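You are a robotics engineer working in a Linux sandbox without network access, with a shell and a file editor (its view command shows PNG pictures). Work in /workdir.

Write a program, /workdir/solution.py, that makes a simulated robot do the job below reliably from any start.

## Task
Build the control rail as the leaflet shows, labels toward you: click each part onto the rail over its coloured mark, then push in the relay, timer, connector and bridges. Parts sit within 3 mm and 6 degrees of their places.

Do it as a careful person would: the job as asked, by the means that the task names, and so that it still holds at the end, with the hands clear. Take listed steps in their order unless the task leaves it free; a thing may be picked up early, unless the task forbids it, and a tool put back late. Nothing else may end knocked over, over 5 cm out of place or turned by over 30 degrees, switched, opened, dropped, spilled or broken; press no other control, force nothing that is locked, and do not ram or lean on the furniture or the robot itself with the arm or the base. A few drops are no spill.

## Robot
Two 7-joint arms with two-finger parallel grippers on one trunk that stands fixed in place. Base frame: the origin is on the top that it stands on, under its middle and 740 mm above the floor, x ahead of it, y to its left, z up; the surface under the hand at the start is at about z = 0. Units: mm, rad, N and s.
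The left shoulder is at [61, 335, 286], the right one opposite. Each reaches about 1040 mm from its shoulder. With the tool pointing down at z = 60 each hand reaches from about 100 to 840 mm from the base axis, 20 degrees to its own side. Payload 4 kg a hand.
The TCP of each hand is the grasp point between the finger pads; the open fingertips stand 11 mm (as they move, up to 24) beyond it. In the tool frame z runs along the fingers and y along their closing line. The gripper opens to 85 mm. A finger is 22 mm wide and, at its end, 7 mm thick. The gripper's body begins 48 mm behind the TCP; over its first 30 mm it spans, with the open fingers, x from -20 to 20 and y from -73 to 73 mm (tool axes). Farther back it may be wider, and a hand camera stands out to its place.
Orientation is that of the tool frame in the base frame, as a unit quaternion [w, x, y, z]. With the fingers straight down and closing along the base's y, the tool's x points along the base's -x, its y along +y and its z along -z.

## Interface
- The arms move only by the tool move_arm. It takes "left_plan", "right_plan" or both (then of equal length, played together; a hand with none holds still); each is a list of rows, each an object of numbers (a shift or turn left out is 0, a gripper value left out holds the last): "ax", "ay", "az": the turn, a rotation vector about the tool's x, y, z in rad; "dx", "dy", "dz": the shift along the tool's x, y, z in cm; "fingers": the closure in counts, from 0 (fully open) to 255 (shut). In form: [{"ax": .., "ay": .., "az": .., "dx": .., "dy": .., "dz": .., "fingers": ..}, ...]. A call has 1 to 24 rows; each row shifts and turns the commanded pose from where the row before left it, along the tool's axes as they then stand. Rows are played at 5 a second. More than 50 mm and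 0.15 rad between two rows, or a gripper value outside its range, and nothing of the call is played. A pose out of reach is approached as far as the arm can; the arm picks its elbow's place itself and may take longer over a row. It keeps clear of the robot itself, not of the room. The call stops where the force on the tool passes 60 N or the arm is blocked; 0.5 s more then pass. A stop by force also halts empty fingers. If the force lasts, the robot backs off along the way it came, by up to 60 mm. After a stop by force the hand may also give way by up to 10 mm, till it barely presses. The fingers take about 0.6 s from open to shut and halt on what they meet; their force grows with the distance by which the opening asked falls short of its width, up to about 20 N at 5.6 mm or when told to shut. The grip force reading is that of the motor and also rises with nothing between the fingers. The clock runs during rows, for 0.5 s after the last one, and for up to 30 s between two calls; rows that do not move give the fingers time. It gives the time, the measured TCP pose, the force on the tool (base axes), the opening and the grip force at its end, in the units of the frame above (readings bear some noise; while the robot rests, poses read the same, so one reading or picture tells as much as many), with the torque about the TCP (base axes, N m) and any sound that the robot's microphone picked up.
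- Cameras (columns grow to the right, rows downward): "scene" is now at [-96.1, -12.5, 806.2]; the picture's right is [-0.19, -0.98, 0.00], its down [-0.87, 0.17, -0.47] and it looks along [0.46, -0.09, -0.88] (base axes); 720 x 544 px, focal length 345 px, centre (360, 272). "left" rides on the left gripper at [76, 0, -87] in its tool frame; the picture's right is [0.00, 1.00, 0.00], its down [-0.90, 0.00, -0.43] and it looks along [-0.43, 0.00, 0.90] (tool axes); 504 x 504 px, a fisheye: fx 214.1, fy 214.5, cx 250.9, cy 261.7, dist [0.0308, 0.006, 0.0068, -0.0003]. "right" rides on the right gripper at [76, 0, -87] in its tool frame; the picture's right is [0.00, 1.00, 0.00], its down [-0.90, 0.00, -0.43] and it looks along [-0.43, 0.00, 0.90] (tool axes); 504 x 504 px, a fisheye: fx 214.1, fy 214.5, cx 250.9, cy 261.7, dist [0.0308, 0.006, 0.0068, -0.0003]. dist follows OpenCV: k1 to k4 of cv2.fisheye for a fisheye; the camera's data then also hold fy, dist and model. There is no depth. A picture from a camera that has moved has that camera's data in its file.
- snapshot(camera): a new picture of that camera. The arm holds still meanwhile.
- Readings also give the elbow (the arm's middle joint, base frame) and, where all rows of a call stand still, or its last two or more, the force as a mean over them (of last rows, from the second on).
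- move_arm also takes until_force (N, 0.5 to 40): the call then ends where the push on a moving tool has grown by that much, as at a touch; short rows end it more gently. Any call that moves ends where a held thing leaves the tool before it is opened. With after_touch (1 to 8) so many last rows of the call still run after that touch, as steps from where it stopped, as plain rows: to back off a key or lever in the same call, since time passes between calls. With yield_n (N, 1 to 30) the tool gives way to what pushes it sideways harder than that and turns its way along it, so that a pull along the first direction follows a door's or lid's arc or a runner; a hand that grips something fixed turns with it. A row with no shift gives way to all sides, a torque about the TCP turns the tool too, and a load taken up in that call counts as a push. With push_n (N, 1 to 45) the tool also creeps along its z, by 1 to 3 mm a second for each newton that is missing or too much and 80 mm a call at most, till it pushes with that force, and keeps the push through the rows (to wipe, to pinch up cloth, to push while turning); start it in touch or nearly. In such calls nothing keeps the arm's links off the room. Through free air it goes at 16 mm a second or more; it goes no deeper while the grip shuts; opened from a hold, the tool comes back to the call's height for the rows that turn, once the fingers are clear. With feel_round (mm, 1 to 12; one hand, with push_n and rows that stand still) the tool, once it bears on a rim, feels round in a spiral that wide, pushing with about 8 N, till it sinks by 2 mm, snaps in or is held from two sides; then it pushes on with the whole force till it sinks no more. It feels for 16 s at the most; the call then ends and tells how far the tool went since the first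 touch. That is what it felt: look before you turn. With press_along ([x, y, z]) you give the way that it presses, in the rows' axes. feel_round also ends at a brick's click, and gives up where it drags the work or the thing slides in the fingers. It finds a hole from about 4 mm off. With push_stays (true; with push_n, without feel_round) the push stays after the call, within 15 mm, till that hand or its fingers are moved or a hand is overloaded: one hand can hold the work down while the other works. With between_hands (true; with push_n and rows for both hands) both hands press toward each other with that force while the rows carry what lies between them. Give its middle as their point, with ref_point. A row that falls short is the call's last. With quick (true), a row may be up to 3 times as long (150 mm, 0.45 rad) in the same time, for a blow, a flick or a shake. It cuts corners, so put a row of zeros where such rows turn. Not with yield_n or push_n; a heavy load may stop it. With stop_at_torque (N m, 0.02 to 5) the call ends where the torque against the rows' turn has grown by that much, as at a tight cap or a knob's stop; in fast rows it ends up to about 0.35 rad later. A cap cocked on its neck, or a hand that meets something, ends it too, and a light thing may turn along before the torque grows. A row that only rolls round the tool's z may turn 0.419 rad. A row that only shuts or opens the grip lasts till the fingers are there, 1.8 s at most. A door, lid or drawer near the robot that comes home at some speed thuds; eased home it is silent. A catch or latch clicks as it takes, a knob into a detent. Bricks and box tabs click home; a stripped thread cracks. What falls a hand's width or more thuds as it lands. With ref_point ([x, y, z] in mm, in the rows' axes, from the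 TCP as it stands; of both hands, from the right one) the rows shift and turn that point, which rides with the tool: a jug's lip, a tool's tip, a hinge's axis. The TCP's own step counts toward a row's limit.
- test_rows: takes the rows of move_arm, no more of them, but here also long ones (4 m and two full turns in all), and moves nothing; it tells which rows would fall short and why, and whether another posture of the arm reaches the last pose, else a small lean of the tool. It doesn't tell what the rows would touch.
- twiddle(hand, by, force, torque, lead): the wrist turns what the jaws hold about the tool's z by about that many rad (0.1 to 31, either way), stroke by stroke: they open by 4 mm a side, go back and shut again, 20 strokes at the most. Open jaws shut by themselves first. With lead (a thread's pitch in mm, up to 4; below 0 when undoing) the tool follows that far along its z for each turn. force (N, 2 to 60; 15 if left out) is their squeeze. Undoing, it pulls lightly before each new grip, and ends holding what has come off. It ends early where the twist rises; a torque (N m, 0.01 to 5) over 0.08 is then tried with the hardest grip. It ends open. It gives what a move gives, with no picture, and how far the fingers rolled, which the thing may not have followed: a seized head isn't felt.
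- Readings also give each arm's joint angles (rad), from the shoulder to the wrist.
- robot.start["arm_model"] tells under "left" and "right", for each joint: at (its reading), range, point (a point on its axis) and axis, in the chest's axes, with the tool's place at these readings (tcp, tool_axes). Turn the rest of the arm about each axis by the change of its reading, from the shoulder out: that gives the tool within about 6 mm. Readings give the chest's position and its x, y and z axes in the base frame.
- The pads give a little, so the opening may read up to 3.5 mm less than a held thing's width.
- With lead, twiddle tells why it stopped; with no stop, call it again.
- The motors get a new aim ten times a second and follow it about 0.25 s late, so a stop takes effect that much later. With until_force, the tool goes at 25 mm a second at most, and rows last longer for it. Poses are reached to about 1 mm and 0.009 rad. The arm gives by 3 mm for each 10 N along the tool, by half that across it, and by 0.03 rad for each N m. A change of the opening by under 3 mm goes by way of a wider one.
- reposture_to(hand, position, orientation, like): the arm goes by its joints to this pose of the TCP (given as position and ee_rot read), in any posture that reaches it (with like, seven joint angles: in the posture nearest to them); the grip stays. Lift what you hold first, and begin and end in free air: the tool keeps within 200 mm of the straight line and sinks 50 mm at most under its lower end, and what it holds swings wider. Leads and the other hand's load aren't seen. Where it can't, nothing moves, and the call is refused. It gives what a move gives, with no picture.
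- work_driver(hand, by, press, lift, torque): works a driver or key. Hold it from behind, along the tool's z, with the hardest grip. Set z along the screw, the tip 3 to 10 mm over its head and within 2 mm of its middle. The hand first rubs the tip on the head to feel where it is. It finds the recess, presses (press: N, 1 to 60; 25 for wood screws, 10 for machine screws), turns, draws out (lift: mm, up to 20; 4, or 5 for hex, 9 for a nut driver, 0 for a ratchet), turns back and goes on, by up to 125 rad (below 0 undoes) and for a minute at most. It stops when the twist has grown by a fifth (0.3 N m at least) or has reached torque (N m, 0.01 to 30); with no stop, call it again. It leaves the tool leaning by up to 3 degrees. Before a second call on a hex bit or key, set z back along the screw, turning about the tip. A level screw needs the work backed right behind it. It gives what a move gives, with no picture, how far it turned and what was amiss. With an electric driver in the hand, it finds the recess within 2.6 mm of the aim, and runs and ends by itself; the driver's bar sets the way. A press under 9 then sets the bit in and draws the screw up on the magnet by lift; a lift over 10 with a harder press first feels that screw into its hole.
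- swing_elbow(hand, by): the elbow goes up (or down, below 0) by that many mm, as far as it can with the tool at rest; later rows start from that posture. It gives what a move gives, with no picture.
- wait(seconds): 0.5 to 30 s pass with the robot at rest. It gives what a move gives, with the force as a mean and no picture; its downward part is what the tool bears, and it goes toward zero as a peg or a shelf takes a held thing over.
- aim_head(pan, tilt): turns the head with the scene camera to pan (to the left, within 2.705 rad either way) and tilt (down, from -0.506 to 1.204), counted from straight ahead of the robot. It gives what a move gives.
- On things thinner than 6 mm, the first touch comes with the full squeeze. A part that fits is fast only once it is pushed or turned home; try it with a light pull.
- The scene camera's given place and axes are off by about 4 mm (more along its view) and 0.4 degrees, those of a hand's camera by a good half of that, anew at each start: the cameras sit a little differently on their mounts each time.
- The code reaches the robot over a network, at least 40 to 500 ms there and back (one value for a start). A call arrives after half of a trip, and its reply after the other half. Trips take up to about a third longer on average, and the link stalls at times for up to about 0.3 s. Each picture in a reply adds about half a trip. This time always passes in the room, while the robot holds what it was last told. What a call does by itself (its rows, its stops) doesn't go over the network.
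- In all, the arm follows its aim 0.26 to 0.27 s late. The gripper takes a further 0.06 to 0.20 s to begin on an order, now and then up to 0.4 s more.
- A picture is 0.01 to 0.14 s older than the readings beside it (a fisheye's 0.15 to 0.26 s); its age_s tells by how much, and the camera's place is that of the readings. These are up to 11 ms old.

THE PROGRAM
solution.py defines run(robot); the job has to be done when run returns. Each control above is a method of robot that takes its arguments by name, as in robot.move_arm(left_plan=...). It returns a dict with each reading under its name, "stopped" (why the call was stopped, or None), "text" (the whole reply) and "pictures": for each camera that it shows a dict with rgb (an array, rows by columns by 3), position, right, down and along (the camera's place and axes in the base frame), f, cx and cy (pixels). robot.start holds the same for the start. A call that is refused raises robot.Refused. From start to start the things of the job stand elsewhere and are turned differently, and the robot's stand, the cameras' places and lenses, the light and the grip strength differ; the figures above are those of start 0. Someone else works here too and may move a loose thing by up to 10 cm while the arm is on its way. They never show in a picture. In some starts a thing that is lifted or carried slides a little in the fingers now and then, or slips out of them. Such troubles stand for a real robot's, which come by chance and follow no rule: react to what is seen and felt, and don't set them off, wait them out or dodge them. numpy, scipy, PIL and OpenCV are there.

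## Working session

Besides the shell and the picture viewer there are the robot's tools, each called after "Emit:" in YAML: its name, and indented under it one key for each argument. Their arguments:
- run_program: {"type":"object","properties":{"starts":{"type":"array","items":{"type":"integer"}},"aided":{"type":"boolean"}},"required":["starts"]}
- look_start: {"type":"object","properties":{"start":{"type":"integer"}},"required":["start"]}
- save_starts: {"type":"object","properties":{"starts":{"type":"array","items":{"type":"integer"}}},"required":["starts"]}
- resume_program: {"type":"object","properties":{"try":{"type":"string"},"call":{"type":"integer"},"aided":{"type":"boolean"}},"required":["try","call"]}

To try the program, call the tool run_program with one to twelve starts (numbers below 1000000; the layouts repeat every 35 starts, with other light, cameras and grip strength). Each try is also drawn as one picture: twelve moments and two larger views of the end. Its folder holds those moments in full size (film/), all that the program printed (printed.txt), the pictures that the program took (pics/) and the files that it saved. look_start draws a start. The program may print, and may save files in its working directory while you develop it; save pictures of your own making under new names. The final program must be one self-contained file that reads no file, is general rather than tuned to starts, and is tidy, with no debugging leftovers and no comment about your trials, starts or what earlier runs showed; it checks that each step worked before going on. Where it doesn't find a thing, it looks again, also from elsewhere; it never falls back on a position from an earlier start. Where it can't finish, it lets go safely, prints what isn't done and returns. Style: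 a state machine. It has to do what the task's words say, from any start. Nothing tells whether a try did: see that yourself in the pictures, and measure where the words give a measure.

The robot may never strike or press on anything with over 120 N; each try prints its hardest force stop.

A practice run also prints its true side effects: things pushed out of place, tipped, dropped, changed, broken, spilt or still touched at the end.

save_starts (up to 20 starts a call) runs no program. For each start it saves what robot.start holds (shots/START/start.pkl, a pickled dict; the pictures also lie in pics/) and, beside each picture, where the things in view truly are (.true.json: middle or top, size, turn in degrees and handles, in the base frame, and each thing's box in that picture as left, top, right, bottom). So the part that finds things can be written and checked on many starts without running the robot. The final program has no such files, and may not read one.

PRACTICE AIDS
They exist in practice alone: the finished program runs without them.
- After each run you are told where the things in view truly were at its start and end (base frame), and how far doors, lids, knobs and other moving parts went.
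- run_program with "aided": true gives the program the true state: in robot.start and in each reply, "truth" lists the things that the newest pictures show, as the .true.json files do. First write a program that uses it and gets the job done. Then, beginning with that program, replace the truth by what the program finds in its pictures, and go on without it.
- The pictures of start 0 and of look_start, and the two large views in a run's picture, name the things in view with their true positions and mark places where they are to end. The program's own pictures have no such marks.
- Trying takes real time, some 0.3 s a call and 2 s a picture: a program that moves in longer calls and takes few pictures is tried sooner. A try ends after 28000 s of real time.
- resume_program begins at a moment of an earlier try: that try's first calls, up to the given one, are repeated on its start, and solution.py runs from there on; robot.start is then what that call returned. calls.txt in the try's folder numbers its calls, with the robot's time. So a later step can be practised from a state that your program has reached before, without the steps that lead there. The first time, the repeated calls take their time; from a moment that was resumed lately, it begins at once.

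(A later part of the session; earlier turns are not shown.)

```bash
cd /workdir; cat src/c_gripper.py src/d_view.py src/e_search.py
```

```text
# ------------------------------------------------------------------------------------- gripper

PAD_WIDTH = 22.
CAMERA = np.array([76., 0., -87.])


def tip_reach(gap):
    """How far the fingertips stand beyond the TCP at an opening."""
    return math.sqrt(57.3 ** 2 - (gap / 2 - 5.3) ** 2) - 32.7


def closure(gap):
    return int(np.clip((85.2 - gap) / .334, 0, 255))


def finger_links(gap):
    """One finger's links as (spheres' centres, radius), in the tool frame."""
    y, tip = gap / 2, tip_reach(gap)
    knuckle, root = np.array([y + 7.5, tip - 44.5]), np.array([13.2, -77.5])
    elbow = np.array([y + 25.5, tip - 51])
    swing = math.atan2(*(knuckle - root)[::-1]) - .87
    crank = np.array([30.6, -83.5]) + 31.7 * np.array([math.cos(swing - .12), math.sin(swing - .12)])

    def link(a, b, xs, n):
        return np.array([(x, *p) for x in xs for p in np.linspace(a, b, n)])

    pad = [(x, y + dy, tip - dz) for dy in (0, 7.5) for dz in (0, 4, 9, 15, 22, 30, 38)
           for x in np.linspace(-11, 11, 7 if dz == 0 else 3)]
    return [(np.array(pad), 0.), (link((y + 9.5, tip - 10), (y + 9.5, tip - 28), (-3.5, 3.5), 4), 4.),
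            (link((y + 10, tip - 32), elbow, (-6.5, 6.5), 4), 7.), (link(knuckle, root, (-12, 0, 12), 7), 7.5),
            (link(elbow, crank, (-7, 7), 5), 8.)]


PALM = [(np.array([(x, y, -86.) for x in (-18, 18) for y in (-24, 0, 24)]), 20.),
        (np.array([(x, y, -68.) for x in (-31, 31) for y in (-17, 0, 17)]), 7.), (np.array([(0, 0, -118.)]), 42.)]
BEHIND_LENS = [(np.array([(78, 0, -103.), (56, 0, -122.)]), 24.), (np.array([(58, y, -158.) for y in (-26, 0, 26)]), 23.),
               (np.array([(0, 0, -160.), (0, 0, -200.)]), 46.)]


def hand_pieces(gap):
    links = finger_links(gap)
    return links + [(p * (1, -1, 1), r) for p, r in links] + PALM


def hand_balls(gap, load=None):
    """The gripper with its camera and with the part that it holds, in the tool frame."""
    pieces = hand_pieces(gap) + BEHIND_LENS + ([(load.corners, 0.)] if load else [])
    return Balls(np.concatenate([p for p, _ in pieces]), np.concatenate([[r] * len(p) for p, r in pieces]))


# ------------------------------------------------------------------------------------ pictures

def sample(image, pixels):
    """The image's values at sub-pixel places; 0 outside of it."""
    flat = np.asarray(pixels, np.float32).reshape(-1, 2)
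    spare = -len(flat) % 256
    table = np.concatenate([flat, np.zeros((spare + 256 * (len(flat) == 0), 2), np.float32)]).reshape(-1, 256, 2)
    values = cv2.remap(image, table, None, cv2.INTER_LINEAR).reshape((-1,) + image.shape[2:])
    return values[:len(flat)].reshape(np.shape(pixels)[:-1] + image.shape[2:])


class View:
    """A picture with its camera. A hand camera's view also knows its tool pose and its own fingers."""

    def __init__(self, picture, mount=np.eye(4), tool=None, gap=85., bodies=()):
        self.rgb = np.ascontiguousarray(picture['rgb'], np.uint8)
        axes = np.array([picture[k] for k in ('right', 'down', 'along')], float).T
        self.given = pose(picture['position'], Rotation.from_matrix(axes).as_matrix())
        self.pose = self.given @ mount
        self.focal = np.array([picture['f'], picture.get('fy', picture['f'])], float)
        self.centre = np.array([picture['cx'], picture['cy']], float)
        self.lens = picture['dist'] if picture.get('model') == 'fisheye' else None
        self.tool, self.gap, self.bodies = tool, gap, list(bodies)
        self.free = np.zeros(self.rgb.shape[:2], np.uint8)
        self.free[4:-4, 4:-4] = 1
        if tool is not None:
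            self._mask_hand()
        self.white = np.log(np.median(self.rgb[::8, ::8][self.free[::8, ::8] > 0], 0) + 6)    # the table's colour
        self.cells = None                                                                    # the table's cells in sight

    def _mask_hand(self):
        rows, columns = np.indices(self.free.shape)
        self.free[np.hypot(columns - self.centre[0], rows - self.centre[1]) > .48 * len(self.free)] = 0
        directions = unit(np.array([d for d in itertools.product((-1., 0., 1.), repeat=3) if any(d)]))
        for centres, radius in hand_pieces(self.gap):
            skin = (centres[:, None] + directions * (radius + 1.2)).reshape(-1, 3)
            hull = cv2.convexHull(self.project(placed(self.tool, skin)).round().astype(np.int32))
            cv2.fillConvexPoly(self.free, hull, 0)

    @property
    def eye(self):
        return self.pose[:3, 3]

    def project(self, points, T=None):
        p = local(self.pose if T is None else T, points)
        if self.lens is None:
            return p[..., :2] / np.maximum(p[..., 2:], 1e-3) * self.focal + self.centre
        r = length(p[..., :2]) + 1e-9
        angle = np.arctan2(r, p[..., 2])
        k, a2 = self.lens, angle * angle
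        scale = angle * (1 + a2 * (k[0] + a2 * (k[1] + a2 * (k[2] + a2 * k[3])))) / r
        return p[..., :2] * scale[..., None] * self.focal + self.centre

    def shows(self, points, blockers=()):
        """Which points are in the picture and not hidden."""
        seen = sample(self.free, self.project(points)) > 0
        for body in itertools.chain(self.bodies, blockers):
            if seen.any():
                seen[seen] = ~body.hides(self.eye, points[seen])
        return seen

    def edges_of(self, shape, T, blockers=()):
        """The shape's edge samples that can be seen: their numbers, pixels and normals in the picture."""
        index = np.flatnonzero(~shape.hides(local(T, self.eye), shape.points, -.12))
        index = index[self.shows(placed(T, shape.points[index]), blockers)]
        points = placed(T, shape.points[index])
        pixels = self.project(points)
        along = self.project(points + shape.tangents[index] @ T[:3, :3].T) - pixels
        keep = length(along) * length(points - self.eye) > .25 * self.focal[0]
        return index[keep], pixels[keep], unit(along[keep])[:, ::-1] * (1, -1)

    def gradients(self, points, pixels, normals):
        """How far each point's image moves along its normal when the point moves 1 mm in x, y and z."""
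        return ((self.project(points[:, None] + .1 * np.eye(3)) - pixels[:, None]) * normals[:, None]).sum(2) * 10

    def steps(self, pixels, normals, reach):
        """Colour steps along each normal: their offsets in pixels and their strengths, 0 to 1."""
        offsets = np.arange(-reach - 1.5, reach + 1.6, .5)
        line = pixels[:, None] + normals[:, None] * offsets[:, None]
        aside = (normals[:, ::-1] * (1, -1))[:, None]
        image = self.rgb.astype(np.float32)
        profile = sum(sample(image, line + s * aside) for s in (-1, 0, 1)) / 3
        slope = length(profile[:, 3:] - profile[:, :-3])
        level = length(profile[:, 4:-1] + profile[:, 1:-4]) / 2 + 50
        offsets = (offsets[3:] + offsets[:-3]) / 2
        before, here, after = slope[:, :-2], slope[:, 1:-1], slope[:, 2:]
        peak = (here > before) & (here >= after)
        shift = np.where(peak, .25 * (before - after) / np.minimum(before - 2 * here + after, -1e-6), 0)
        strength = np.maximum(here / level - .012, 0)
        return offsets[1:-1] + shift, peak * strength / (strength + .035)


ON_PLANE = np.eye(6)[[0, 1, 5]]
ANY_WAY = np.eye(6)


def solve(J, offsets, strengths, span, stiffness):
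    """The step that moves the edge samples (by J, in pixels) onto colour steps, and their support."""
    step = np.zeros(J.shape[1])
    for spread in np.geomspace(span / 2, max(.55, span / 5), 7):
        weights = strengths ** 2 * np.exp(-.5 * ((offsets - (J @ step)[:, None]) / spread) ** 2)
        total = weights.sum(1)
        weighted = J.T * (total / (total + .12))
        step = np.linalg.solve(weighted @ J + stiffness * np.eye(len(step)),
                               weighted @ ((weights * offsets).sum(1) / (total + 1e-9)))
    near = np.exp(-.5 * ((offsets - (J @ step)[:, None]) / .7) ** 2)
    return step, float((strengths * near).max(1).sum() / (len(J) + 10))


def fit(shape, T, views, blockers=(), freedom=ON_PLANE, reach=(5, 2.5), stiffness=.02):
    """Moves a shape until its edges lie on the pictures' edges. Gives the pose and its support, 0 to 1.

    The rows of freedom are the allowed shifts and turns about the shape's middle, in base axes."""
    support = 0.
    for span in reach:
        middle = placed(T, shape.middle)
        slopes, offsets, strengths = [], [], []
        for view in views:
            index, pixels, normals = view.edges_of(shape, T, blockers)
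            points = placed(T, shape.points[index])
            shift = view.gradients(points, pixels, normals)
            slopes.append(np.c_[shift, np.radians(np.cross(points - middle, shift))] @ freedom.T)
            for store, found in zip((offsets, strengths), view.steps(pixels, normals, span)):
                store.append(found)
        if sum(map(len, slopes)) < 12:
            return T, 0.
        step, support = solve(*map(np.concatenate, (slopes, offsets, strengths)), span, stiffness)
        T = pose(middle) @ nudge(step @ freedom) @ pose(-middle) @ T
    return T, support


# ------------------------------------------------------------------------- searching in pictures

HUES = np.radians([-5, -47, -84, -140, 177, 125])    # of COLOURS[2:], in the plane of log R/G and log B/G
CHANCE = .3                                          # the support that an edge finds by chance
DIM, UNSEEN = len(COLOURS), len(COLOURS) + 1
AGREEMENT = np.array([    # rows: the expected colour; columns: the seen one, then dim and unseen
    [.05, -.4, -1, -1, -1, -1, -1, -1, 0, 0],
    [-.6, .7, -1, -1, -1, -1, -1, -1, .1, 0],
    [-.7, -.3, 1, -.6, -1, -1, -1, -1, -.6, 0],
    [-.7, -.3, -.3, 1, -.3, -1, -1, -1, -.6, 0],
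    [-.7, -.3, -1, -.3, 1, -.3, -1, -1, -.6, 0],
    [-.7, -.3, -1, -1, -.2, 1, -.5, -1, -.6, 0],
    [-.7, -.3, -1, -1, -1, -.5, 1, -.6, -.6, 0],
    [-.7, -.3, -1, -1, -1, -1, -.6, 1, -.6, 0]], np.float32)


def colour_names(rgb, white):
    """Each pixel's number in COLOURS, or DIM; white is the logarithm of the table's colour."""
    r, g, b = (np.log(rgb[..., k].astype(np.float32) + 6) - float(white[k]) for k in range(3))
    names = np.select([r + g + b < -3, r + g + b < -1.8], [COLOURS.index('dark'), DIM], COLOURS.index('plain'))
    vivid = np.hypot(r - g, b - g) > .2
    names[vivid] = 2 + np.cos(np.arctan2(b - g, r - g)[vivid][:, None] - HUES).argmax(1)
    return names


def ridges(rgb):
    """The strength (0 to 1) of the thin edges in a picture, and the direction of their normals."""
    image = cv2.GaussianBlur(rgb.astype(np.float32), (0, 0), .7)
    gx, gy = cv2.Sobel(image, -1, 1, 0, scale=3 / 16), cv2.Sobel(image, -1, 0, 1, scale=3 / 16)
    xx, xy, yy = (np.einsum('ijk,ijk->ij', a, b) for a, b in ((gx, gx), (gx, gy), (gy, gy)))
    direction = .5 * np.arctan2(2 * xy, xx - yy)
    slope = np.sqrt(.5 * (xx + yy + np.hypot(2 * xy, xx - yy)))
    rows, columns = np.indices(slope.shape, np.float32)
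    c, s = np.cos(direction), np.sin(direction)
    beside = np.maximum(*(cv2.remap(slope, columns + k * c, rows + k * s, cv2.INTER_LINEAR) for k in (-1, 1)))
    strength = np.maximum(slope / (length(image) + 50) - .012, 0) * (slope >= beside)
    return strength / (strength + .035), direction


class Patch:
    """A view's surroundings of a place, at about a pixel a mm, as maps of edges and of colours."""

    def __init__(self, view, centre, radius):
        self.view, self.centre = view, centre
        self.zoom = min(1., length(centre - view.eye) / view.focal[0])
        self.size = int(2.4 * radius * self.zoom * view.focal[0] / length(centre - view.eye)) + 20
        self.corner = (view.project(centre) * self.zoom - self.size / 2).round()
        crop = np.c_[self.zoom * np.eye(2), -self.corner]
        image = view.rgb if self.zoom > .8 else cv2.GaussianBlur(view.rgb, (0, 0), .3 / self.zoom)
        rgb, free = (cv2.warpAffine(a, crop, (self.size, self.size)) for a in (image, view.free))
        strength, direction = ridges(rgb)
        self.edges = np.zeros((8, self.size, self.size), np.float32)
        for k in range(8):
            own = strength * np.clip(2 * np.cos(2 * direction - k * np.pi / 4) - .85, 0, 1)
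            near = cv2.dilate(own, cv2.getStructuringElement(cv2.MORPH_CROSS, (3, 3)))
            self.edges[k] = np.maximum(np.maximum(own, .85 * near), .45 * cv2.dilate(near, np.ones((3, 3)))) - CHANCE
        self.edges *= free
        self.names = np.where(free, colour_names(rgb, view.white), UNSEEN)
        self.colours = AGREEMENT.take(self.names, axis=1)

    def discount(self, tray):
        """Takes away the evidence that an empty tray gives."""
        _, pixels, normals = self.view.edges_of(tray.shape, tray.pose)
        reach = normals[:, ::-1] * (1, -1) * 3.5
        strokes = ((pixels * self.zoom - self.corner)[:, None] + np.stack([-reach, reach], 1)).round().astype(np.int32)
        for k, layer in enumerate(self.edges):
            known = np.zeros(layer.shape, np.uint8)
            cv2.polylines(known, strokes[abs(normals @ (math.cos(k * np.pi / 8), math.sin(k * np.pi / 8))) > .85], False, 1, 2)
            layer[(known > 0) & (layer > 0)] *= .15
        known = np.zeros(self.names.shape, np.uint8)
        for x, y, w, d in POCKETS[TRAYS.index(tray.shape)]:
            rim = placed(tray.pose, [a for a, _ in outline(w + 2, d + 2, TRAY_TOP)] + np.array((x, y, 0)))
            cv2.fillConvexPoly(known, (self.view.project(rim) * self.zoom - self.corner).round().astype(np.int32), 1)
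        self.colours[:2, (known > 0) & np.isin(self.names, (1, DIM))] *= .1

    def _gather(self, maps, layer, places, level, weights, owner, count, moves):
        """For each owner and move, the weighted sum of the maps' values at the moved places."""
        low = places[:, 2] < level - 1
        if low.any():
            maps, layer = np.concatenate([maps, np.maximum(maps - .25, 0)]), layer + len(maps) * low
        border = abs(moves).max()
        pixels = self.view.project(places) * self.zoom - self.corner
        columns, rows = np.clip(pixels.round(), border, self.size - 1 - border).astype(int).T
        starts, offsets = ((layer * self.size + rows) * self.size + columns)[:, None], moves @ (1, self.size)
        ends, weights = np.searchsorted(owner, np.arange(count + 1)), weights.astype(np.float32)
        return np.array([weights[a:b] @ maps.take(starts[a:b] + offsets) for a, b in zip(ends, ends[1:])])

    def scores(self, shape, paint, poses, shifts, level):
        """The evidence for a shape at each pose, moved by each shift. What lies below level may be hidden."""
        view, R, origins = self.view, poses[:, :3, :3], poses[:, :3, 3]
        moves = ((view.project(self.centre + shifts) - view.project(self.centre)) * self.zoom).round().astype(int)
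        eyes = np.einsum('ni,nij->nj', view.eye - origins, R)[:, None]
        stride = 2 if len(poses) > 1 else 1

        def in_sight(points):
            owner, index = np.nonzero(~shape.hides(eyes, points[::stride], -.12))
            return owner, index * stride, np.einsum('nij,nj->ni', R[owner], points[index * stride]) + origins[owner]

        owner, index, places = in_sight(shape.points)
        along = view.project(places + np.einsum('nij,nj->ni', R[owner], shape.tangents[index])) - view.project(places)
        layer = (np.arctan2(along[:, 0], -along[:, 1]) * 8 / np.pi).round().astype(int) % 8
        weights = length(along) * length(places - view.eye) / view.focal[0] * shape.step
        total = self._gather(self.edges, layer, places, level, weights, owner, len(poses), moves)
        if paint is not None:
            owner, index, places = in_sight(shape.skin)
            facing = np.einsum('ni,ni->n', unit(eyes[owner, 0] - shape.skin[index]), shape.normals[index])
            weights = np.maximum(facing, 0) * shape.step ** 2 * .6
            total += self._gather(self.colours, paint[index], places, level, weights, owner, len(poses), moves)
        return total * stride


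def sweep_shape(shape, paint, turns, middles, shifts, patches, level=-9., count=1):
    """The best poses of a shape among all turns about given middles and all shifts, with their evidence."""
    poses = np.tile(np.eye(4), (len(turns), 1, 1))
    poses[:, :3, :3], poses[:, :3, 3] = turns, middles - turns @ shape.middle
    scores = sum(patch.scores(shape, paint, poses, shifts, level) for patch in patches) / len(patches)
    found = []
    for _ in range(count):
        i, j = np.unravel_index(scores.argmax(), scores.shape)
        found.append((pose(shifts[j]) @ poses[i], float(scores[i, j])))
        scores[np.einsum('nij,ij->n', turns, turns[i]) > 2.8] = -1e9
    return found


def lattice(span, step, height=0.):
    """Shifts within a level disc, on as many levels as the height allows."""
    def ticks(limit):
        return step * np.arange(-int(limit / step), int(limit / step) + 1)

    shifts = np.concatenate([grid(ticks(span), ticks(span), z).reshape(-1, 3) for z in ticks(height)])
    return shifts[length(shifts[:, :2]) <= span + 1]


def colour_match(kind, T, views, blockers=()):
    """How well the pictures' colours agree with a part's, from -1 to 1."""
    shape, total, area = kind.shape, 0., 1e-6
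    for view in views:
        eye = local(T, view.eye)
        facing = (unit(eye - shape.skin) * shape.normals).sum(1)
        index = np.flatnonzero((facing > .1) & ~shape.hides(eye, shape.skin, -.12))
        index = index[view.shows(placed(T, shape.skin[index]), blockers)]
        seen = colour_names(sample(view.rgb, view.project(placed(T, shape.skin[index]))), view.white)
        total += facing[index] @ AGREEMENT[kind.paint[index], seen]
        area += facing[index].sum()
    return total / area
```

```bash
cd /workdir; cat src/f_room.py src/g_bench.py
```

```text
# ---------------------------------------------------------------------------- finding the room

def seen_from_above(view, xs, ys, z):
    """The logarithm of the picture's colours on a level grid, and where the picture covers it."""
    pixels = view.project(grid(xs, ys, z))
    return np.log(sample(view.rgb, pixels).astype(np.float32) + 4), sample(view.free, pixels) > 0


def find_board(view):
    """The board's rough pose: the orange rectangle of the right size that stands out most."""
    xs, ys = np.arange(-50, 650, 3.), np.arange(-600, 600, 3.)
    colours, _ = seen_from_above(view, xs, ys, BOARD_TOP)
    orange = (colours[..., 0] - colours[..., 1] > .4) & (colours[..., 1] - colours[..., 2] > .4)
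    rim = np.zeros((121, 121), np.float32)
    rim[36:85, 6:115], rim[40:81, 10:111], rim[47:74, 21:100] = -.5, 1, -.2
    best = (0, None)
    for yaw in range(-30, 31, 2):
        kernel = cv2.warpAffine(rim, cv2.getRotationMatrix2D((60, 60), yaw, 1), rim.shape)
        response = cv2.filter2D(orange.astype(np.float32), -1, kernel) / (rim > 0).sum()
        i, j = np.unravel_index(response.argmax(), response.shape)
        best = max(best, (response[i, j], pose((xs[i], ys[j], 0), rot('z', yaw - 90))), key=lambda b: b[0])
    return best[1] @ pose(-BOARD.middle * (1, 1, 0)) if best[0] > .3 else None


def find_table(view, board):
    """The table's limits in x and y. Its grey is cooler than all that surrounds it."""
    x, y = board[:2, 3]
    xs, ys = np.arange(-450, 1050, 3.), np.arange(y - 900, y + 900, 3.)
    colours, covered = seen_from_above(view, xs, ys, 0)
    warmth = np.where(covered, cv2.GaussianBlur(colours[..., 0] - colours[..., 2], (0, 0), 1.2), np.nan)
    warmth -= np.nanmedian(warmth[abs(xs - x + 150) < 250][:, abs(ys - y) < 450])

    def border(image, places, sign, allowed):
        outer, inner = (image[6:], image[:-6])[::sign]
        rise = np.nan_to_num(np.clip(outer - inner, -.1, .1) * np.clip(2 - inner / .07, 0, 1)).mean(1)
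        return places[3:-3][np.where(allowed[3:-3], np.convolve(rise, np.ones(5), 'same'), -1).argmax()]

    across, along = warmth[:, (abs(ys - y) > 330) & (abs(ys - y) < 600)], warmth[abs(xs - x) < 400].T
    return np.array([(border(across, xs, -1, xs < -40), border(across, xs, 1, (xs > x + 250) & (xs < x + 600))),
                     (border(along, ys, -1, ys < y - 450), border(along, ys, 1, ys > y + 450))])


def find_leaflet(view, board, table):
    """The leaflet's pose, from its bright lower edge behind the board."""
    places = np.arange(board[0, 3] + 70, table[0, 1] - 60, 3.)
    along = np.arange(table[1, 0] + 50, table[1, 1] - 50, 5.)
    best = (-1, None)
    for yaw in np.arange(-15, 15.1, 1):
        points = grid(places, along)
        points[..., 0] -= math.tan(math.radians(yaw)) * (points[..., 1] - board[1, 3])
        bright = np.log(sample(view.rgb, view.project(points)).mean(-1).astype(np.float32) + 4)
        rise = np.clip(np.maximum(bright[4:-1], bright[5:]) - bright[:-5], 0, .5) - .15
        response = cv2.blur(rise, (84, 1), borderType=cv2.BORDER_CONSTANT)
        i, j = np.unravel_index(response.argmax(), response.shape)
        best = max(best, (response[i, j], pose(points[i + 2, j], rot('z', yaw - 90) @ rot('x', -32))), key=lambda b: b[0])
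    return best[1]


def find_trays(view, board):
    """The poses of the two dark trays."""
    xs, ys = np.arange(-100, 700, 4.), np.arange(board[1, 3] - 620, board[1, 3] + 620, 4.)
    colours, _ = seen_from_above(view, xs, ys, TRAY_TOP)
    bright = colours.mean(-1)
    dark = np.clip((np.median(bright) - bright - .15) / .2, 0, 1).astype(np.float32)
    dark *= colours[..., 0] - colours[..., 2] < np.median(colours[..., 0] - colours[..., 2]) + .1
    response = 1.6 * cv2.blur(dark, (52, 54)) - .75 * cv2.blur(dark, (60, 62))
    trays = []
    for _ in range(2):
        i, j = np.unravel_index(response.argmax(), response.shape)
        trays.append(pose((xs[i], ys[j], 0), board[:3, :3]))
        response[:, abs(ys - ys[j]) < 220] = -1
    return trays


def find_tray(shape, T, views, span, turn):
    """A tray's pose within a span and a turn of T, and its support."""
    patches = [Patch(view, T[:3, 3], 155 + span) for view in views]
    (guess, _), = sweep_shape(shape, None, rot('z', np.arange(-turn, turn + 1, 1.5)) @ T[:3, :3], placed(T, shape.middle),
                              lattice(span, 3), patches)
    return fit(shape, guess, views)


def fit_trays(rough, views):
    """The two trays, each searched for round a rough pose; their pockets tell them apart."""
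    found = {(i, shape): find_tray(shape, T, best_views(views, T[:3, 3]) or views[:1], 75, 12)
             for i, T in enumerate(rough) for shape in TRAYS}
    shapes = max(TRAYS, TRAYS[::-1], key=lambda order: sum(found[key][1] for key in enumerate(order)))
    return [Thing(shape, found[i, shape][0]) for i, shape in enumerate(shapes)]


def room_bodies(table, leaflet):
    """The walls behind and beside the table, and the leaflet with its stand."""
    (x0, x1), (y0, y1) = table
    walls = Shape([box((x1 - 5, x1 + 300), (y0 - 300, y1 + 600), -100, 2000),
                   box((x0 - 600, x1), (y0 - 300, y0 + 5), -100, 2000)], step=0)
    return [Thing(walls), Thing(Shape([box(426, (-2, 150), -80, 305)], step=0), leaflet)]


def calibrate(views, board):
    """Finds how a hand's camera sits on its mount, from views of the board. Gives that and the board's pose."""
    mount = np.eye(4)
    for span in (9, 6, 4, 2.5, 2):
        slopes, offsets, strengths = [], [], []
        for view in views:
            view.pose = view.given @ mount
            index, pixels, normals = view.edges_of(BOARD, board)
            points = placed(board, BOARD.points[index])
            shift = view.gradients(points, pixels, normals)
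            R = view.pose[:3, :3]
            slopes.append(np.c_[-shift @ R, -np.radians(np.cross(points - view.eye, shift)) @ R,
                                shift[:, :2], np.radians(np.cross(points - board[:3, 3], shift))[:, 2]])
            for store, found in zip((offsets, strengths), view.steps(pixels, normals, span)):
                store.append(found)
        step, support = solve(*map(np.concatenate, (slopes, offsets, strengths)), span, np.repeat([.3, 3, .01], 3))
        mount = mount @ nudge(step[:6])
        board = pose(board[:3, 3] + (*step[6:8], 0), rot('z', step[8]) @ board[:3, :3])
    return mount, board, support


# ------------------------------------------------------------------- what is where on the table

SURE = .42    # the support from which a find counts


def rests(kind, usual):
    """The turns in which a kind lies on a level floor: the usual ones, or the rare ones."""
    faces = [np.eye(3), rot('x', 180), rot('y', 90), rot('x', 90), rot('y', -90), rot('x', -90)]
    for i, R in enumerate(faces[:4] if kind.two_way else faces):
        flat = abs(R[2]) @ kind.shape.size < kind.shape.size.min() + 1
        if usual == (flat or i == 0 and kind not in BRIDGES):
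            yaws = np.arange(0, 180 if kind.two_way and i < 2 else 360, 6 if kind.shape.radius > 28 else 10)
            yield rot('z', yaws) @ R, abs(R[2]) @ kind.shape.size / 2


def leanings(kind):
    """Turns in coarse steps all round."""
    tilts = [rot('y', a) @ rot('z', b) for a in (35, 65, 115, 145) for b in range(0, 180 if kind.two_way else 360, 45)]
    return np.concatenate([rot('z', np.arange(0, 360, 18)) @ R for R in tilts])


def best_views(views, place, blockers=(), count=3):
    """The views that show a place best, from different sides."""
    probes = place + np.array([(0, 0, 5), (16, 16, 5), (-16, 16, 5), (16, -16, 5), (-16, -16, 5)])
    ranks = {}
    for view in views:
        rank = length(view.eye - place) + length((view.eye - place)[:2])
        hidden = (~view.shows(probes, blockers)).sum() if rank < 850 else 5
        if hidden < 3:
            ranks[view] = rank + 120 * hidden
    chosen = []
    for view in sorted(ranks, key=ranks.get):
        if all(length(view.eye - other.eye) > 25 for other in chosen):
            chosen.append(view)
    return chosen[:count]


def climb(kind, T, patches, level):
    """Tilts and shifts a part for as long as the evidence for it grows."""
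    turns = Rotation.from_rotvec(np.radians(list(itertools.product((-1, 0, 1), repeat=3))))
    best = -1e9
    for size, step in ((16, 2.5), (7, 1.3)):
        tilts = Rotation.from_rotvec(size * turns.as_rotvec()).as_matrix()
        for _ in range(4):
            (better, evidence), = sweep_shape(kind.shape, kind.paint, tilts @ T[:3, :3], placed(T, kind.shape.middle),
                                              lattice(2 * step, step, 2 * step), patches, level)
            if evidence <= best:
                break
            T, best = better, evidence
    return T


class Bench:
    """The table with the board, the trays, the leaflet and the parts."""

    def __init__(self, table, board, trays, leaflet):
        self.table, self.board, self.trays, self.leaflet = table, board, trays, leaflet
        self.tall = room_bodies(table, leaflet)
        self.loose, self.fitted, self.leads = [], [], []
        (x0, x1), (y0, y1) = table
        self.cells = grid(np.arange(x0 + 15, x1 - 15, 5.), np.arange(y0 + 15, y1 - 15, 5.), 15.)

    @property
    def fixed(self):
        return [self.board] + self.trays + self.fitted

    def balance(self, view):
        """Tells a view the bare table's colour in it."""
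        points = self.cells[::4, ::4].reshape(-1, 3) * (1, 1, 0)
        points = points[np.argsort(length(points - view.eye))[:900]]
        for body in [self.board, self.tall[1]] + self.trays:
            points = points[body.shape.hull.distance(local(body.pose, points)) > 12]
        points = points[view.shows(points, self.tall[1:])][:400]
        if len(points) > 15:
            view.white = np.log(np.median(sample(view.rgb, view.project(points)), 0) + 6.)
        return view

    def spots(self, views, least=.11):
        """Places with edges or colours that no known thing accounts for, the clearest first."""
        cells = self.cells.reshape(-1, 3)
        total, weight = np.zeros(len(cells)), np.full(len(cells), .15)
        for view in views:
            if view.cells is None:
                near = np.flatnonzero(length(cells - view.eye) < min(480, 2 * view.eye[2]))
                view.cells = near[view.shows(cells[near], self.tall[1:])]
                strength, direction = ridges(view.rgb)
                strength = np.maximum(strength - .3, 0)
                maps = np.dstack([strength, strength * np.cos(2 * direction), strength * np.sin(2 * direction),
                                  np.isin(colour_names(view.rgb, view.white), range(2, DIM))]) * view.free[..., None]
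                view.signs = sample(cv2.GaussianBlur(maps, (0, 0), 2), view.project(cells[view.cells]))
            signs = np.zeros((len(cells), 4), np.float32)
            signs[view.cells] = view.signs
            for thing in self.fixed + self.loose:
                covered = Thing(thing.shape.hull, thing.pose).hides(view.eye, cells[view.cells], 4)
                signs[view.cells[covered], :3 if thing in self.trays else 4] = 0
            signs = cv2.GaussianBlur(signs.reshape(len(self.cells), -1, 4), (0, 0), 2.2).reshape(-1, 4)[view.cells]
            corners = np.maximum(signs[:, 0] - length(signs[:, 1:3]), 0)
            share = np.minimum(330 / length(cells[view.cells] - view.eye), 1.2) ** 4
            total[view.cells] += share * np.sqrt(corners + .15 * signs[:, 3] ** 2)
            weight[view.cells] += share
        level = cv2.GaussianBlur((total / weight).reshape(self.cells.shape[:2]), (0, 0), 1.8).ravel()
        known = set(self.loose)
        while level.max() > least:
            place = cells[level.argmax()]
            yield place
            level[length(cells - place) < 27] = 0
            for part in set(self.loose) - known:
                near = np.flatnonzero(level > least)
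                level[near[part.distance(cells[near]) < 28]] = 0
            known = set(self.loose)

    def floors(self, place, span):
        """The heights on which a part near a place may stand, each with the height that hides it."""
        found, bare = [], True
        for thing in [self.board] + self.trays:
            outside = (abs(local(thing.pose, place) - thing.shape.middle) - thing.shape.size / 2)[:2].max()
            bare &= outside > -span
            if outside < 0:
                found += [(BOARD_TOP, 0), (RAIL_TOP, 0)] if thing is self.board else [(TRAY_FLOOR, TRAY_TOP), (TRAY_TOP, 0)]
        return [(0., 0.)] * bool(bare) + found

    def appraise(self, kind, T, views, patches, level, freedom, others):
        """Fits a part to the views; gives it with the evidence for it, or None if it cannot be so."""
        T, support = fit(kind.shape, T, views, others, freedom, (4, 2.5))
        part = Part(kind, T)
        skin = placed(T, kind.shape.skin)
        room = gap_to(skin, np.zeros(len(skin)), self.fixed + MAST + self.tall, skin[:, 2].min())
        colour = colour_match(kind, T, views, others)
        if not -3 < room < 3 or support < .3 or colour < (-.2 if kind.colour in ('plain', 'dark') else .25):
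            return None
        (_, part.score), = sweep_shape(kind.shape, kind.paint, T[None, :3, :3], part.middle, lattice(1, 1), patches, level)
        part.support = support
        part.score *= (.5 + support) * (1 if freedom is ON_PLANE else .9)
        return part

    def identify(self, place, views, kinds, span=None, thorough=False):
        """The part of one of these kinds that the views show best near a place, or None."""
        others = [t for t in self.fixed + self.loose if t.distance(place[None])[0] < 130]
        patches = [Patch(view, place + UP * 5, 70) for view in views]
        for patch, tray in itertools.product(patches, self.trays):
            if tray.distance(place[None])[0] < 50:
                patch.discount(tray)
        inner = [patch.colours[:, patch.size // 3:-patch.size // 3, patch.size // 3:-patch.size // 3] for patch in patches]
        present = np.mean([(maps > 0).sum((1, 2)) for maps in inner], 0) > 25
        guesses = []
        for kind in kinds:
            if present[COLOURS.index('blue' if kind is SUPPLY and not thorough else kind.colour)]:
                shifts = lattice(span or 8 + .55 * kind.shape.radius, 2.3)
                lying = [*rests(kind, True), *(rests(kind, False) if thorough else ())]
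                for (floor, level), (turns, height) in itertools.product(self.floors(place, 25), lying):
                    found = sweep_shape(kind.shape, kind.paint, turns, (*place[:2], floor + height), shifts, patches, level, 2)
                    guesses += [(evidence, kind, T, level) for T, evidence in found]
        guesses.sort(key=lambda guess: -guess[0])
        guesses = [guess for guess in guesses if guess[0] > max(10, .5 * guesses[0][0])]
        parts = [self.appraise(kind, T, views, patches, level, ON_PLANE, others) for _, kind, T, level in guesses[:6]]
        if thorough and guesses:
            _, kind, T, _ = guesses[0]
            middle = placed(T, kind.shape.middle)
            level = max(level for _, level in self.floors(middle, 0))
            starts = sweep_shape(kind.shape, kind.paint, leanings(kind), middle, lattice(8, 2.6, 8), patches, level, 5)
            for T in [T for T, _ in starts] + [T for _, other, T, _ in guesses[:3] if other is kind]:
                parts.append(self.appraise(kind, climb(kind, T, patches, level), views, patches, level, ANY_WAY, others))
        return max(filter(None, parts), key=lambda part: part.score, default=None)

    def confirm(self, part, views):
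        """Tells whether the views show a loose part about where it was, and corrects its pose."""
        others = [t for t in self.fixed + self.loose if t is not part and t.distance(part.middle[None])[0] < 130]
        patches = [Patch(view, part.middle, 70) for view in views]
        level = max(level for _, level in self.floors(part.middle, 0))
        (near, _), = sweep_shape(part.shape, part.kind.paint, rot('z', np.arange(-12, 13, 4)) @ part.pose[:3, :3], part.middle,
                                 lattice(8, 1.3), patches, level)
        finds = [self.appraise(part.kind, T, views, patches, level, ON_PLANE, others) for T in (part.pose, near)]
        best = max(filter(None, finds), key=lambda found: found.score, default=None)
        if best is None or best.support < SURE - .04 or best.score < 20:
            return False
        part.pose, part.score, part.support = best.pose, best.score, best.support
        return True

    def move_board(self, T):
        for part in self.fitted:
            part.pose = T @ inv(self.board.pose) @ part.pose
        self.board.pose = T

    def review(self, views):
        """Brings what is known up to date with new views, where they show it."""
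        seen = best_views(views, self.board.middle, self.tall[1:])
        if seen:
            T, support = fit(BOARD, self.board.pose, seen, self.fitted, reach=(8, 5, 2.5))
            guesses = [find_board(view) for view in seen if support < .55]
            finds = [fit(BOARD, guess, seen, reach=(8, 5, 2.5)) for guess in guesses if guess is not None]
            T, support = max(finds + [(T, support)], key=lambda found: found[1])
            self.move_board(T if support > .45 else self.board.pose)
        for tray in self.trays:
            seen = best_views(views, tray.middle, self.tall[1:])
            T, support = fit(tray.shape, tray.pose, seen, self.loose, reach=(8, 5, 2.5))
            if len(seen) > 1 and support < .45:
                T, support = find_tray(tray.shape, tray.pose, seen, 110, 30)
            tray.pose = T if support > .45 else tray.pose
        for part in self.loose + self.leads:
            seen = best_views(views, part.middle, self.tall[1:])
            if len(seen) > 1 and (part in self.leads or not self.confirm(part, seen)):
                (self.leads if part in self.leads else self.loose).remove(part)

    def missing(self):
        """The kinds of the kit's parts that are not accounted for."""
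        return list(Counter(KIT) - Counter(part.kind for part in self.loose + self.fitted))

    def faint_spots(self, views):
        return self.spots(views, .06)

    def pockets(self, _):
        return [placed(tray.pose, (x, y, 15)) for tray in self.trays for x, y, _, _ in POCKETS[TRAYS.index(tray.shape)]]

    def tops(self, _):
        return [p for thing in [self.board] + self.trays for p in placed(thing.pose, grid(*(
            spaced(a, b, 36) for a, b in thing.shape.bounds.T[:2]), 15).reshape(-1, 3))]

    def find_parts(self, views, rounds):
        """Adds the missing parts that the views show. Each round names places, kinds and thoroughness."""
        for places, kinds, thorough in rounds:
            for place in places(views) if set(kinds) & set(self.missing()) else ():
                wanted = [kind for kind in self.missing() if kind in kinds]
                if not wanted:
                    break
                seen = best_views(views, place, self.tall[1:])
                if wanted and seen and all(part.distance(place[None])[0] > 6 for part in self.loose):
                    part = self.identify(place, seen, wanted, thorough=thorough)
                    if part and not thorough and (part.support < .52 or part.kind in BRIDGES and part.middle[2] > 6):
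                        part = self.identify(part.middle, best_views(views, part.middle, self.tall[1:]) or seen, wanted,
                                             thorough=part.kind in BRIDGES) or part
                    if part:
                        self.admit(part)

    def admit(self, part):
        """Takes up a find in place of weaker ones in the same space; a weak one is only a lead."""
        sure = bool(part.support > SURE and part.score > 25)
        skin = placed(part.pose, part.shape.skin)
        rivals = [other for other in self.loose + self.leads
                  if other.distance(skin).min() < -3 or length(other.middle - part.middle) < 8]
        if all((sure, part.score) > (other in self.loose, other.score) for other in rivals):
            self.loose = [other for other in self.loose if other not in rivals] + [part] * sure
            self.leads = [other for other in self.leads if other not in rivals] + [part] * (not sure)
```

```bash
cd /workdir; cat src/h_motion.py
```

```text
# -------------------------------------------------------------------------------------- motion

UPPER_ARM, FOREARM, HAND = 420.8, 314.4, 309.5
CRUISE = 98.    # no part of a travelling hand or its load goes lower
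WRIST_TO_TOOL = np.diag([-1., -1., 1.])


class Setback(Exception):
    """A step did not go as planned."""


def chain_of_balls(a, b, radius, step=25.):
    return Balls(np.linspace(a, b, 1 + math.ceil(np.linalg.norm(np.subtract(b, a)) / step)), radius)


MAST = [Thing(Shape([box((-130, 80), 58, 40, 112)], step=0)),
        Balls([(0, 0, z) for z in (0, 15, 30)], 53.), chain_of_balls((-15, 0, 110), (-150, 0, 760), 32.),
        Balls([(-115, 0, 810)], 95.)]


def gap_to(centres, radii, obstacles, enough):
    """Least distance between a set of spheres and the obstacles, capped at enough."""
    middle = (centres.min(0) + centres.max(0)) / 2
    extent = (length(centres - middle) + radii).max()
    least = enough
    for obstacle in obstacles:
        if obstacle.distance(middle[None])[0] - extent < least:
            least = min(least, float((obstacle.distance(centres) - radii).min()))
    return least


def zyz(M):
    return np.stack([np.arctan2(M[:, 1, 2], M[:, 0, 2]), np.arccos(np.clip(M[:, 2, 2], -1, 1)),
                     np.arctan2(M[:, 2, 1], -M[:, 2, 0])], 1)


class Arm:
    """One arm's readings, kinematics and body."""

    def __init__(self, rig, name):
        self.rig, self.name = rig, name
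        left = name == 'left'
        self.shoulder = np.array([60., 330. if left else -330., 285.7])
        self.signs = np.array([-1, 1, 1, 1, 1, 1, 1] if left else [1, 1, -1, 1, -1, 1, -1])
        self.limits = np.array(rig.robot.start['arm_model'][name]['range'])
        self.column = chain_of_balls(self.shoulder * (1, 1, 0), self.shoulder, 51., 18.)
        self.mount = np.eye(4)    # how the camera sits off its given place
        self.load = None          # the held part, with its pose in the tool frame
        self.width = 0.           # its width between the pads

    def read(self, key):
        return np.array(self.rig.reading[f'{self.name}_{key}'], float)

    @property
    def tool(self):
        return pose(self.read('position'), Rotation.from_quat(np.roll(self.read('ee_rot'), -1)).as_matrix())

    @property
    def joints(self):
        return self.read('joint angles')

    @property
    def gap(self):
        return float(np.clip(self.read('finger_gap'), 0, 85))

    @property
    def holds(self):
        return self.load is not None and -4 < self.gap - self.width < 3

    @property
    def held(self):
        """The held part in the base frame."""
        return Part(self.load.kind, self.tool @ self.load.pose)

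    def links(self, joints):
        """Elbows, wrists and tool poses for rows of joint angles."""
        a = np.degrees(np.atleast_2d(joints) * self.signs).T
        upper = rot('z', a[0]) @ rot('y', a[1]) @ rot('z', a[2])
        fore = upper @ rot('y', a[3])
        T = np.tile(np.eye(4), (len(upper), 1, 1))
        T[:, :3, :3] = fore @ rot('z', a[4]) @ rot('y', a[5]) @ rot('z', a[6]) @ WRIST_TO_TOOL
        elbow = self.shoulder + UPPER_ARM * upper[:, :, 2]
        wrist = elbow + FOREARM * fore[:, :, 2]
        T[:, :3, 3] = wrist + HAND * T[:, :3, 2]
        return elbow, wrist, T

    def postures(self, T):
        """All joint angles that put the tool at T, and how awkward each of them is."""
        wrist = T[:3, 3] - HAND * T[:3, 2]
        span = float(length(wrist - self.shoulder))
        if not 240 < span < 722:
            return np.zeros((0, 7)), np.zeros(0)
        axis = (wrist - self.shoulder) / span
        along = (UPPER_ARM ** 2 - FOREARM ** 2 + span ** 2) / (2 * span)
        top = unit(UP - axis * axis[2])
        swing = np.radians(np.arange(-72., 73, 4) + 1e-3)[:, None]
        elbow = self.shoulder + along * axis + math.sqrt(UPPER_ARM ** 2 - along ** 2) * (
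            top * np.cos(swing) + np.cross(axis, top) * np.sin(swing))
        upper, fore = unit(elbow - self.shoulder), unit(wrist - elbow)
        hinge = unit(np.cross(upper, fore))
        first = zyz(np.stack([np.cross(hinge, upper), hinge, upper], 2))
        last = zyz(np.stack([np.cross(hinge, fore), hinge, fore], 1) @ T[:3, :3] @ WRIST_TO_TOOL)
        bend = np.arccos((upper * fore).sum(1))[:, None]
        both = [[angles, angles * (1, -1, 1) + (np.pi, 0, np.pi)] for angles in (first, last)]
        q = np.concatenate([np.hstack([a, bend, b]) for a, b in itertools.product(*both)]) * self.signs
        q = (q + np.pi) % (2 * np.pi) - np.pi
        room = np.minimum(q - self.limits[:, 0], self.limits[:, 1] - q).min(1)
        cost = (np.tile(abs(swing[:, 0]), 4) + .5 * abs(q[:, 2]) + .25 * q[:, 4] ** 2 + 5 * np.maximum(0, .35 - room)
                + 3 * np.maximum(0, .35 - abs(q[:, 5])) + np.maximum(0, abs(q[:, 0]) - 1.8))
        keep = room > .07
        return q[keep], cost[keep]

    def follow(self, joints, T):
        """The posture that reaches a near pose T from the given one, or None."""
        q, _ = self.postures(T)
        change = abs(q - joints).max(1, initial=0)
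        return q[change.argmin()] if len(q) and change.min() < .9 else None

    def limb(self, joints):
        """Spheres round the links down to the gripper, for rows of joint angles."""
        elbow, wrist, T = self.links(joints)
        chains = [np.linspace(self.shoulder + 0 * elbow, elbow, 10)[1:], np.linspace(elbow, wrist, 9)[1:],
                  np.linspace(wrist, T[:, :3, 3] - 150 * T[:, :3, 2], 6)[1:]]
        return np.concatenate(chains).transpose(1, 0, 2), np.repeat([56., 52., 47.], [9, 8, 5]), T

    def body(self, joints=None):
        """The whole arm above its column, roughly, as an obstacle."""
        centres, radii, T = self.limb(self.joints if joints is None else joints)
        hand = placed(T[0], [(0, 35, -55), (0, -35, -55), (0, 0, -5), (0, 0, -105), (68, 0, -110), (55, 0, -155)])
        return Balls(np.concatenate([centres[0], hand]), np.r_[radii, 44, 44, 54, 48, 32, 48])

    def hand(self):
        return hand_balls(self.gap, self.load)

    def clearance(self, joints, hand, obstacles, floor=None, enough=40.):
        """Least distance from the obstacles, and from the level floor, over rows of joint angles."""
        limbs, radii, tools = self.limb(joints)
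        hands = hand.centres @ tools[:, :3, :3].transpose(0, 2, 1) + tools[:, None, :3, 3]
        least = enough if floor is None else min(enough, float((hands[..., 2] - hand.radii).min() - floor))
        least = gap_to(limbs.reshape(-1, 3), np.tile(radii, len(limbs)), obstacles, least)
        least = gap_to(limbs[:, -7:].reshape(-1, 3), np.tile(radii[-7:], len(limbs)), [self.column], least)
        for i in range(0, len(hands), 4):
            some = hands[i:i + 4]
            least = gap_to(some.reshape(-1, 3), np.tile(hand.radii, len(some)), [self.column] + obstacles, least)
        return least


def sweep(a, b):
    return np.linspace(a, b, 2 + int(abs(b - a).max() / .07))


class Rig:
    """The robot's two arms, moved clear of each other and of the room."""

    def __init__(self, robot):
        self.robot, self.reading = robot, robot.start
        self.arms = [Arm(self, 'left'), Arm(self, 'right')]
        self.room = []    # walls and other tall things

    def other(self, arm):
        return self.arms[arm is self.arms[0]]

    def fixtures(self, arm):
        return self.room + MAST + [self.other(arm).column]

    def call(self, control, **arguments):
        try:
            self.reading = getattr(self.robot, control)(**arguments)
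        except self.robot.Refused as refusal:
            raise Setback(f'{control} was refused: {refusal}')
        return self.reading

    def look(self, arm):
        picture = self.robot.snapshot(camera=arm.name)['pictures'][arm.name]
        bodies = MAST + [a.column for a in self.arms] + [self.other(arm).body()]
        view = View(picture, arm.mount, arm.tool, arm.gap, bodies)
        view.arm = arm
        return view

    def best_posture(self, arm, T, hand, margin=10., near=None):
        """A good posture for the pose T that is clear of the fixtures, and its cost; or None."""
        q, cost = arm.postures(T)
        fixtures = self.fixtures(arm)
        if not len(q) or gap_to(placed(T, hand.centres), hand.radii, fixtures + [arm.column], margin) < margin:
            return None
        cost = cost + .12 * abs(q - (arm.joints if near is None else near)).max(1)
        for i in np.argsort(cost)[[0, *range(1, min(len(q), 36), 3)]]:
            centres, radii, _ = arm.limb(q[i])
            if gap_to(centres[0], radii, fixtures, margin + 8) >= margin + 8:
                return q[i], cost[i]
        return None

    def route(self, arm, goal, obstacles):
        """Postures that lead to the goal along straight lines in the joints, or None."""
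        start, hand = arm.joints, arm.hand()
        floor = CRUISE - 15
        need = min([15.] + [arm.clearance(q, hand, obstacles, floor) - 3 for q in (start, goal)])
        stops = [start, goal]
        for t, (q2, q4) in itertools.product((0, .5, 1), ((.45, 1.55), (.05, 1.95), (-.2, 1.8))):
            blend = start + t * (goal - start)
            stops.append(np.array([blend[0] * (1 - .3 * (abs(blend[0]) > 1.6)), q2, 0, q4, 0, np.pi - q2 - q4, blend[6]]))
        stops += [q - (0, lift, 0, lift / 3, 0, -lift, 0) for q in (start, goal) for lift in (.12, .3)]
        random = np.random.default_rng(0)
        stops += [start + random.random() * (goal - start) + random.normal((0, -.2, 0, 0, 0, 0, 0), .35) for _ in range(16)]
        stops = stops[:2] + [q for q in np.clip(stops[2:], arm.limits[:, 0] + .1, arm.limits[:, 1] - .1)]
        known = {}

        def passable(leg):
            if leg not in known:
                path = sweep(stops[leg[0]], stops[leg[1]])
                known[leg] = all(arm.clearance(q, hand, obstacles, floor, need) >= need for q in (path[-1], path[::4], path))
            return known[leg]

        duration = abs(np.array(stops)[:, None] - np.array(stops)).max(2) + .5
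        ways = [(0, *via, 1) for n in range(3) for via in itertools.permutations(range(2, len(stops)), n)]
        for way in sorted(ways, key=lambda w: sum(duration[leg] for leg in zip(w, w[1:]))):
            legs = list(zip(way, way[1:]))
            if all(passable(leg) for leg in [legs[0], legs[-1]] + legs):
                return [stops[i] for i in way]
        return None

    def make_way(self, arm, postures):
        """Folds the other arm away if it stands near any of these postures."""
        other = self.other(arm)

        def distance(joints):
            return gap_to(*swept, [other.body(joints)], 200.)

        bodies = [arm.body(q) for q in postures]
        swept = np.concatenate([b.centres for b in bodies]), np.concatenate([b.radii for b in bodies])
        if distance(other.joints) > 45:
            return
        roll, turn = other.joints[6], other.joints[0]
        parks = [np.array([q1, q2, 0, q4, 0, np.pi - q2 - q4, roll])
                 for q1 in np.arange(-2.8, 2.9, .4) for q2, q4 in ((-.2, 2.05), (.15, 1.75))]
        obstacles = self.fixtures(other)
        parks = [q for q in parks if other.clearance(q, other.hand(), obstacles) > 20]
        for park in sorted(parks, key=lambda q: 2 * abs(q[0] - turn) + abs(q[0]) - min(distance(q), 130) / 12)[:6]:
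            way = distance(park) > 20 and self.route(other, park, obstacles + [arm.body()])
            if way:
                return self.run_route(other, way)

    def run_route(self, arm, way, T=None):
        for a, b in zip(way, way[1:]):
            path = arm.links(sweep(a, b))[2][:, :3, 3]
            stray = length(path - np.linspace(path[0], path[-1], len(path))).max()
            sag = min(path[0, 2], path[-1, 2]) - path[:, 2].min()
            pieces = 1 + int(math.sqrt(max(stray / 130, sag / 25)))
            for i, q in enumerate(np.linspace(a, b, pieces + 1)[1:], 1):
                target = T if T is not None and b is way[-1] and i == pieces else arm.links(q)[2][0]
                reply = self.call('reposture_to', hand=arm.name, position=target[:3, 3].tolist(), like=q.tolist(),
                                  orientation=np.roll(Rotation.from_matrix(target[:3, :3]).as_quat(), 1).tolist())
                if reply['stopped']:
                    raise Setback(f'the {arm.name} arm was stopped: {reply["stopped"]}')

    def travel(self, arm, T, joints=None, then=(), beside=False):
        """Takes the tool to T through free air. then are postures that will follow; with beside,
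        the other arm stays where it is."""
        if joints is None:
            found = self.best_posture(arm, T, arm.hand())
            if not found:
                raise Setback(f'the {arm.name} arm cannot reach {T[:3, 3].round()}')
            joints = found[0]
        fixtures = self.fixtures(arm)
        if not beside:
            way = self.route(arm, joints, fixtures) or [arm.joints, joints]
            self.make_way(arm, [q for a, b in zip(way, way[1:]) for q in sweep(a, b)[::2]] + [joints, *then])
        way = self.route(arm, joints, fixtures + [self.other(arm).body()])
        if not way:
            raise Setback(f'the {arm.name} arm finds no way to {T[:3, 3].round()}')
        self.run_route(arm, way, T)

    def shift(self, arm, move, turn=np.zeros(3), step=30., rest=0, gap=None, **options):
        """Moves the tool in a straight line by a shift and a rotation vector (rad), both in base axes."""
        R = arm.tool[:3, :3]
        n = max(1, math.ceil(length(np.asarray(move, float)) / step), math.ceil(length(turn) / .12))
        twist = R.T @ turn / n
        rows = []
        for _ in range(n):
            rows.append(dict(zip(('dx', 'dy', 'dz', 'ax', 'ay', 'az'), np.r_[R.T @ move / n / 10, twist].tolist())))
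            R = R @ Rotation.from_rotvec(twist).as_matrix()
        if gap is not None:
            rows[0]['fingers'] = closure(gap)
        rows += [{'dz': 0.}] * rest
        for i in range(0, len(rows), 24):
            reply = self.call('move_arm', **{f'{arm.name}_plan': rows[i:i + 24]}, **options)
            if reply['stopped']:
                break
        return reply

    def glide(self, arm, T, **options):
        """Moves the tool in a straight line to T."""
        reply = self.shift(arm, *offset(arm.tool, T), **options)
        if reply['stopped'] or length((T - arm.tool)[:3, 3]) > 8:
            raise Setback(f'the {arm.name} hand did not get to {T[:3, 3].round()}: {reply["stopped"] or "it fell short"}')

    def settle(self, arm, T, tolerance):
        """Corrects the tool's pose in small steps."""
        for _ in range(4):
            move, turn = offset(arm.tool, T)
            if length(move) < tolerance and length(turn) < .015 * tolerance:
                break
            self.shift(arm, .8 * move, .8 * turn)

    def grip(self, arm, gap):
        return self.call('move_arm', **{f'{arm.name}_plan': [{'fingers': closure(gap)}]})

    def rest(self, arm):
        """Lets the arm come to rest, as it has to for a picture."""
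        return self.shift(arm, np.zeros(3))
```

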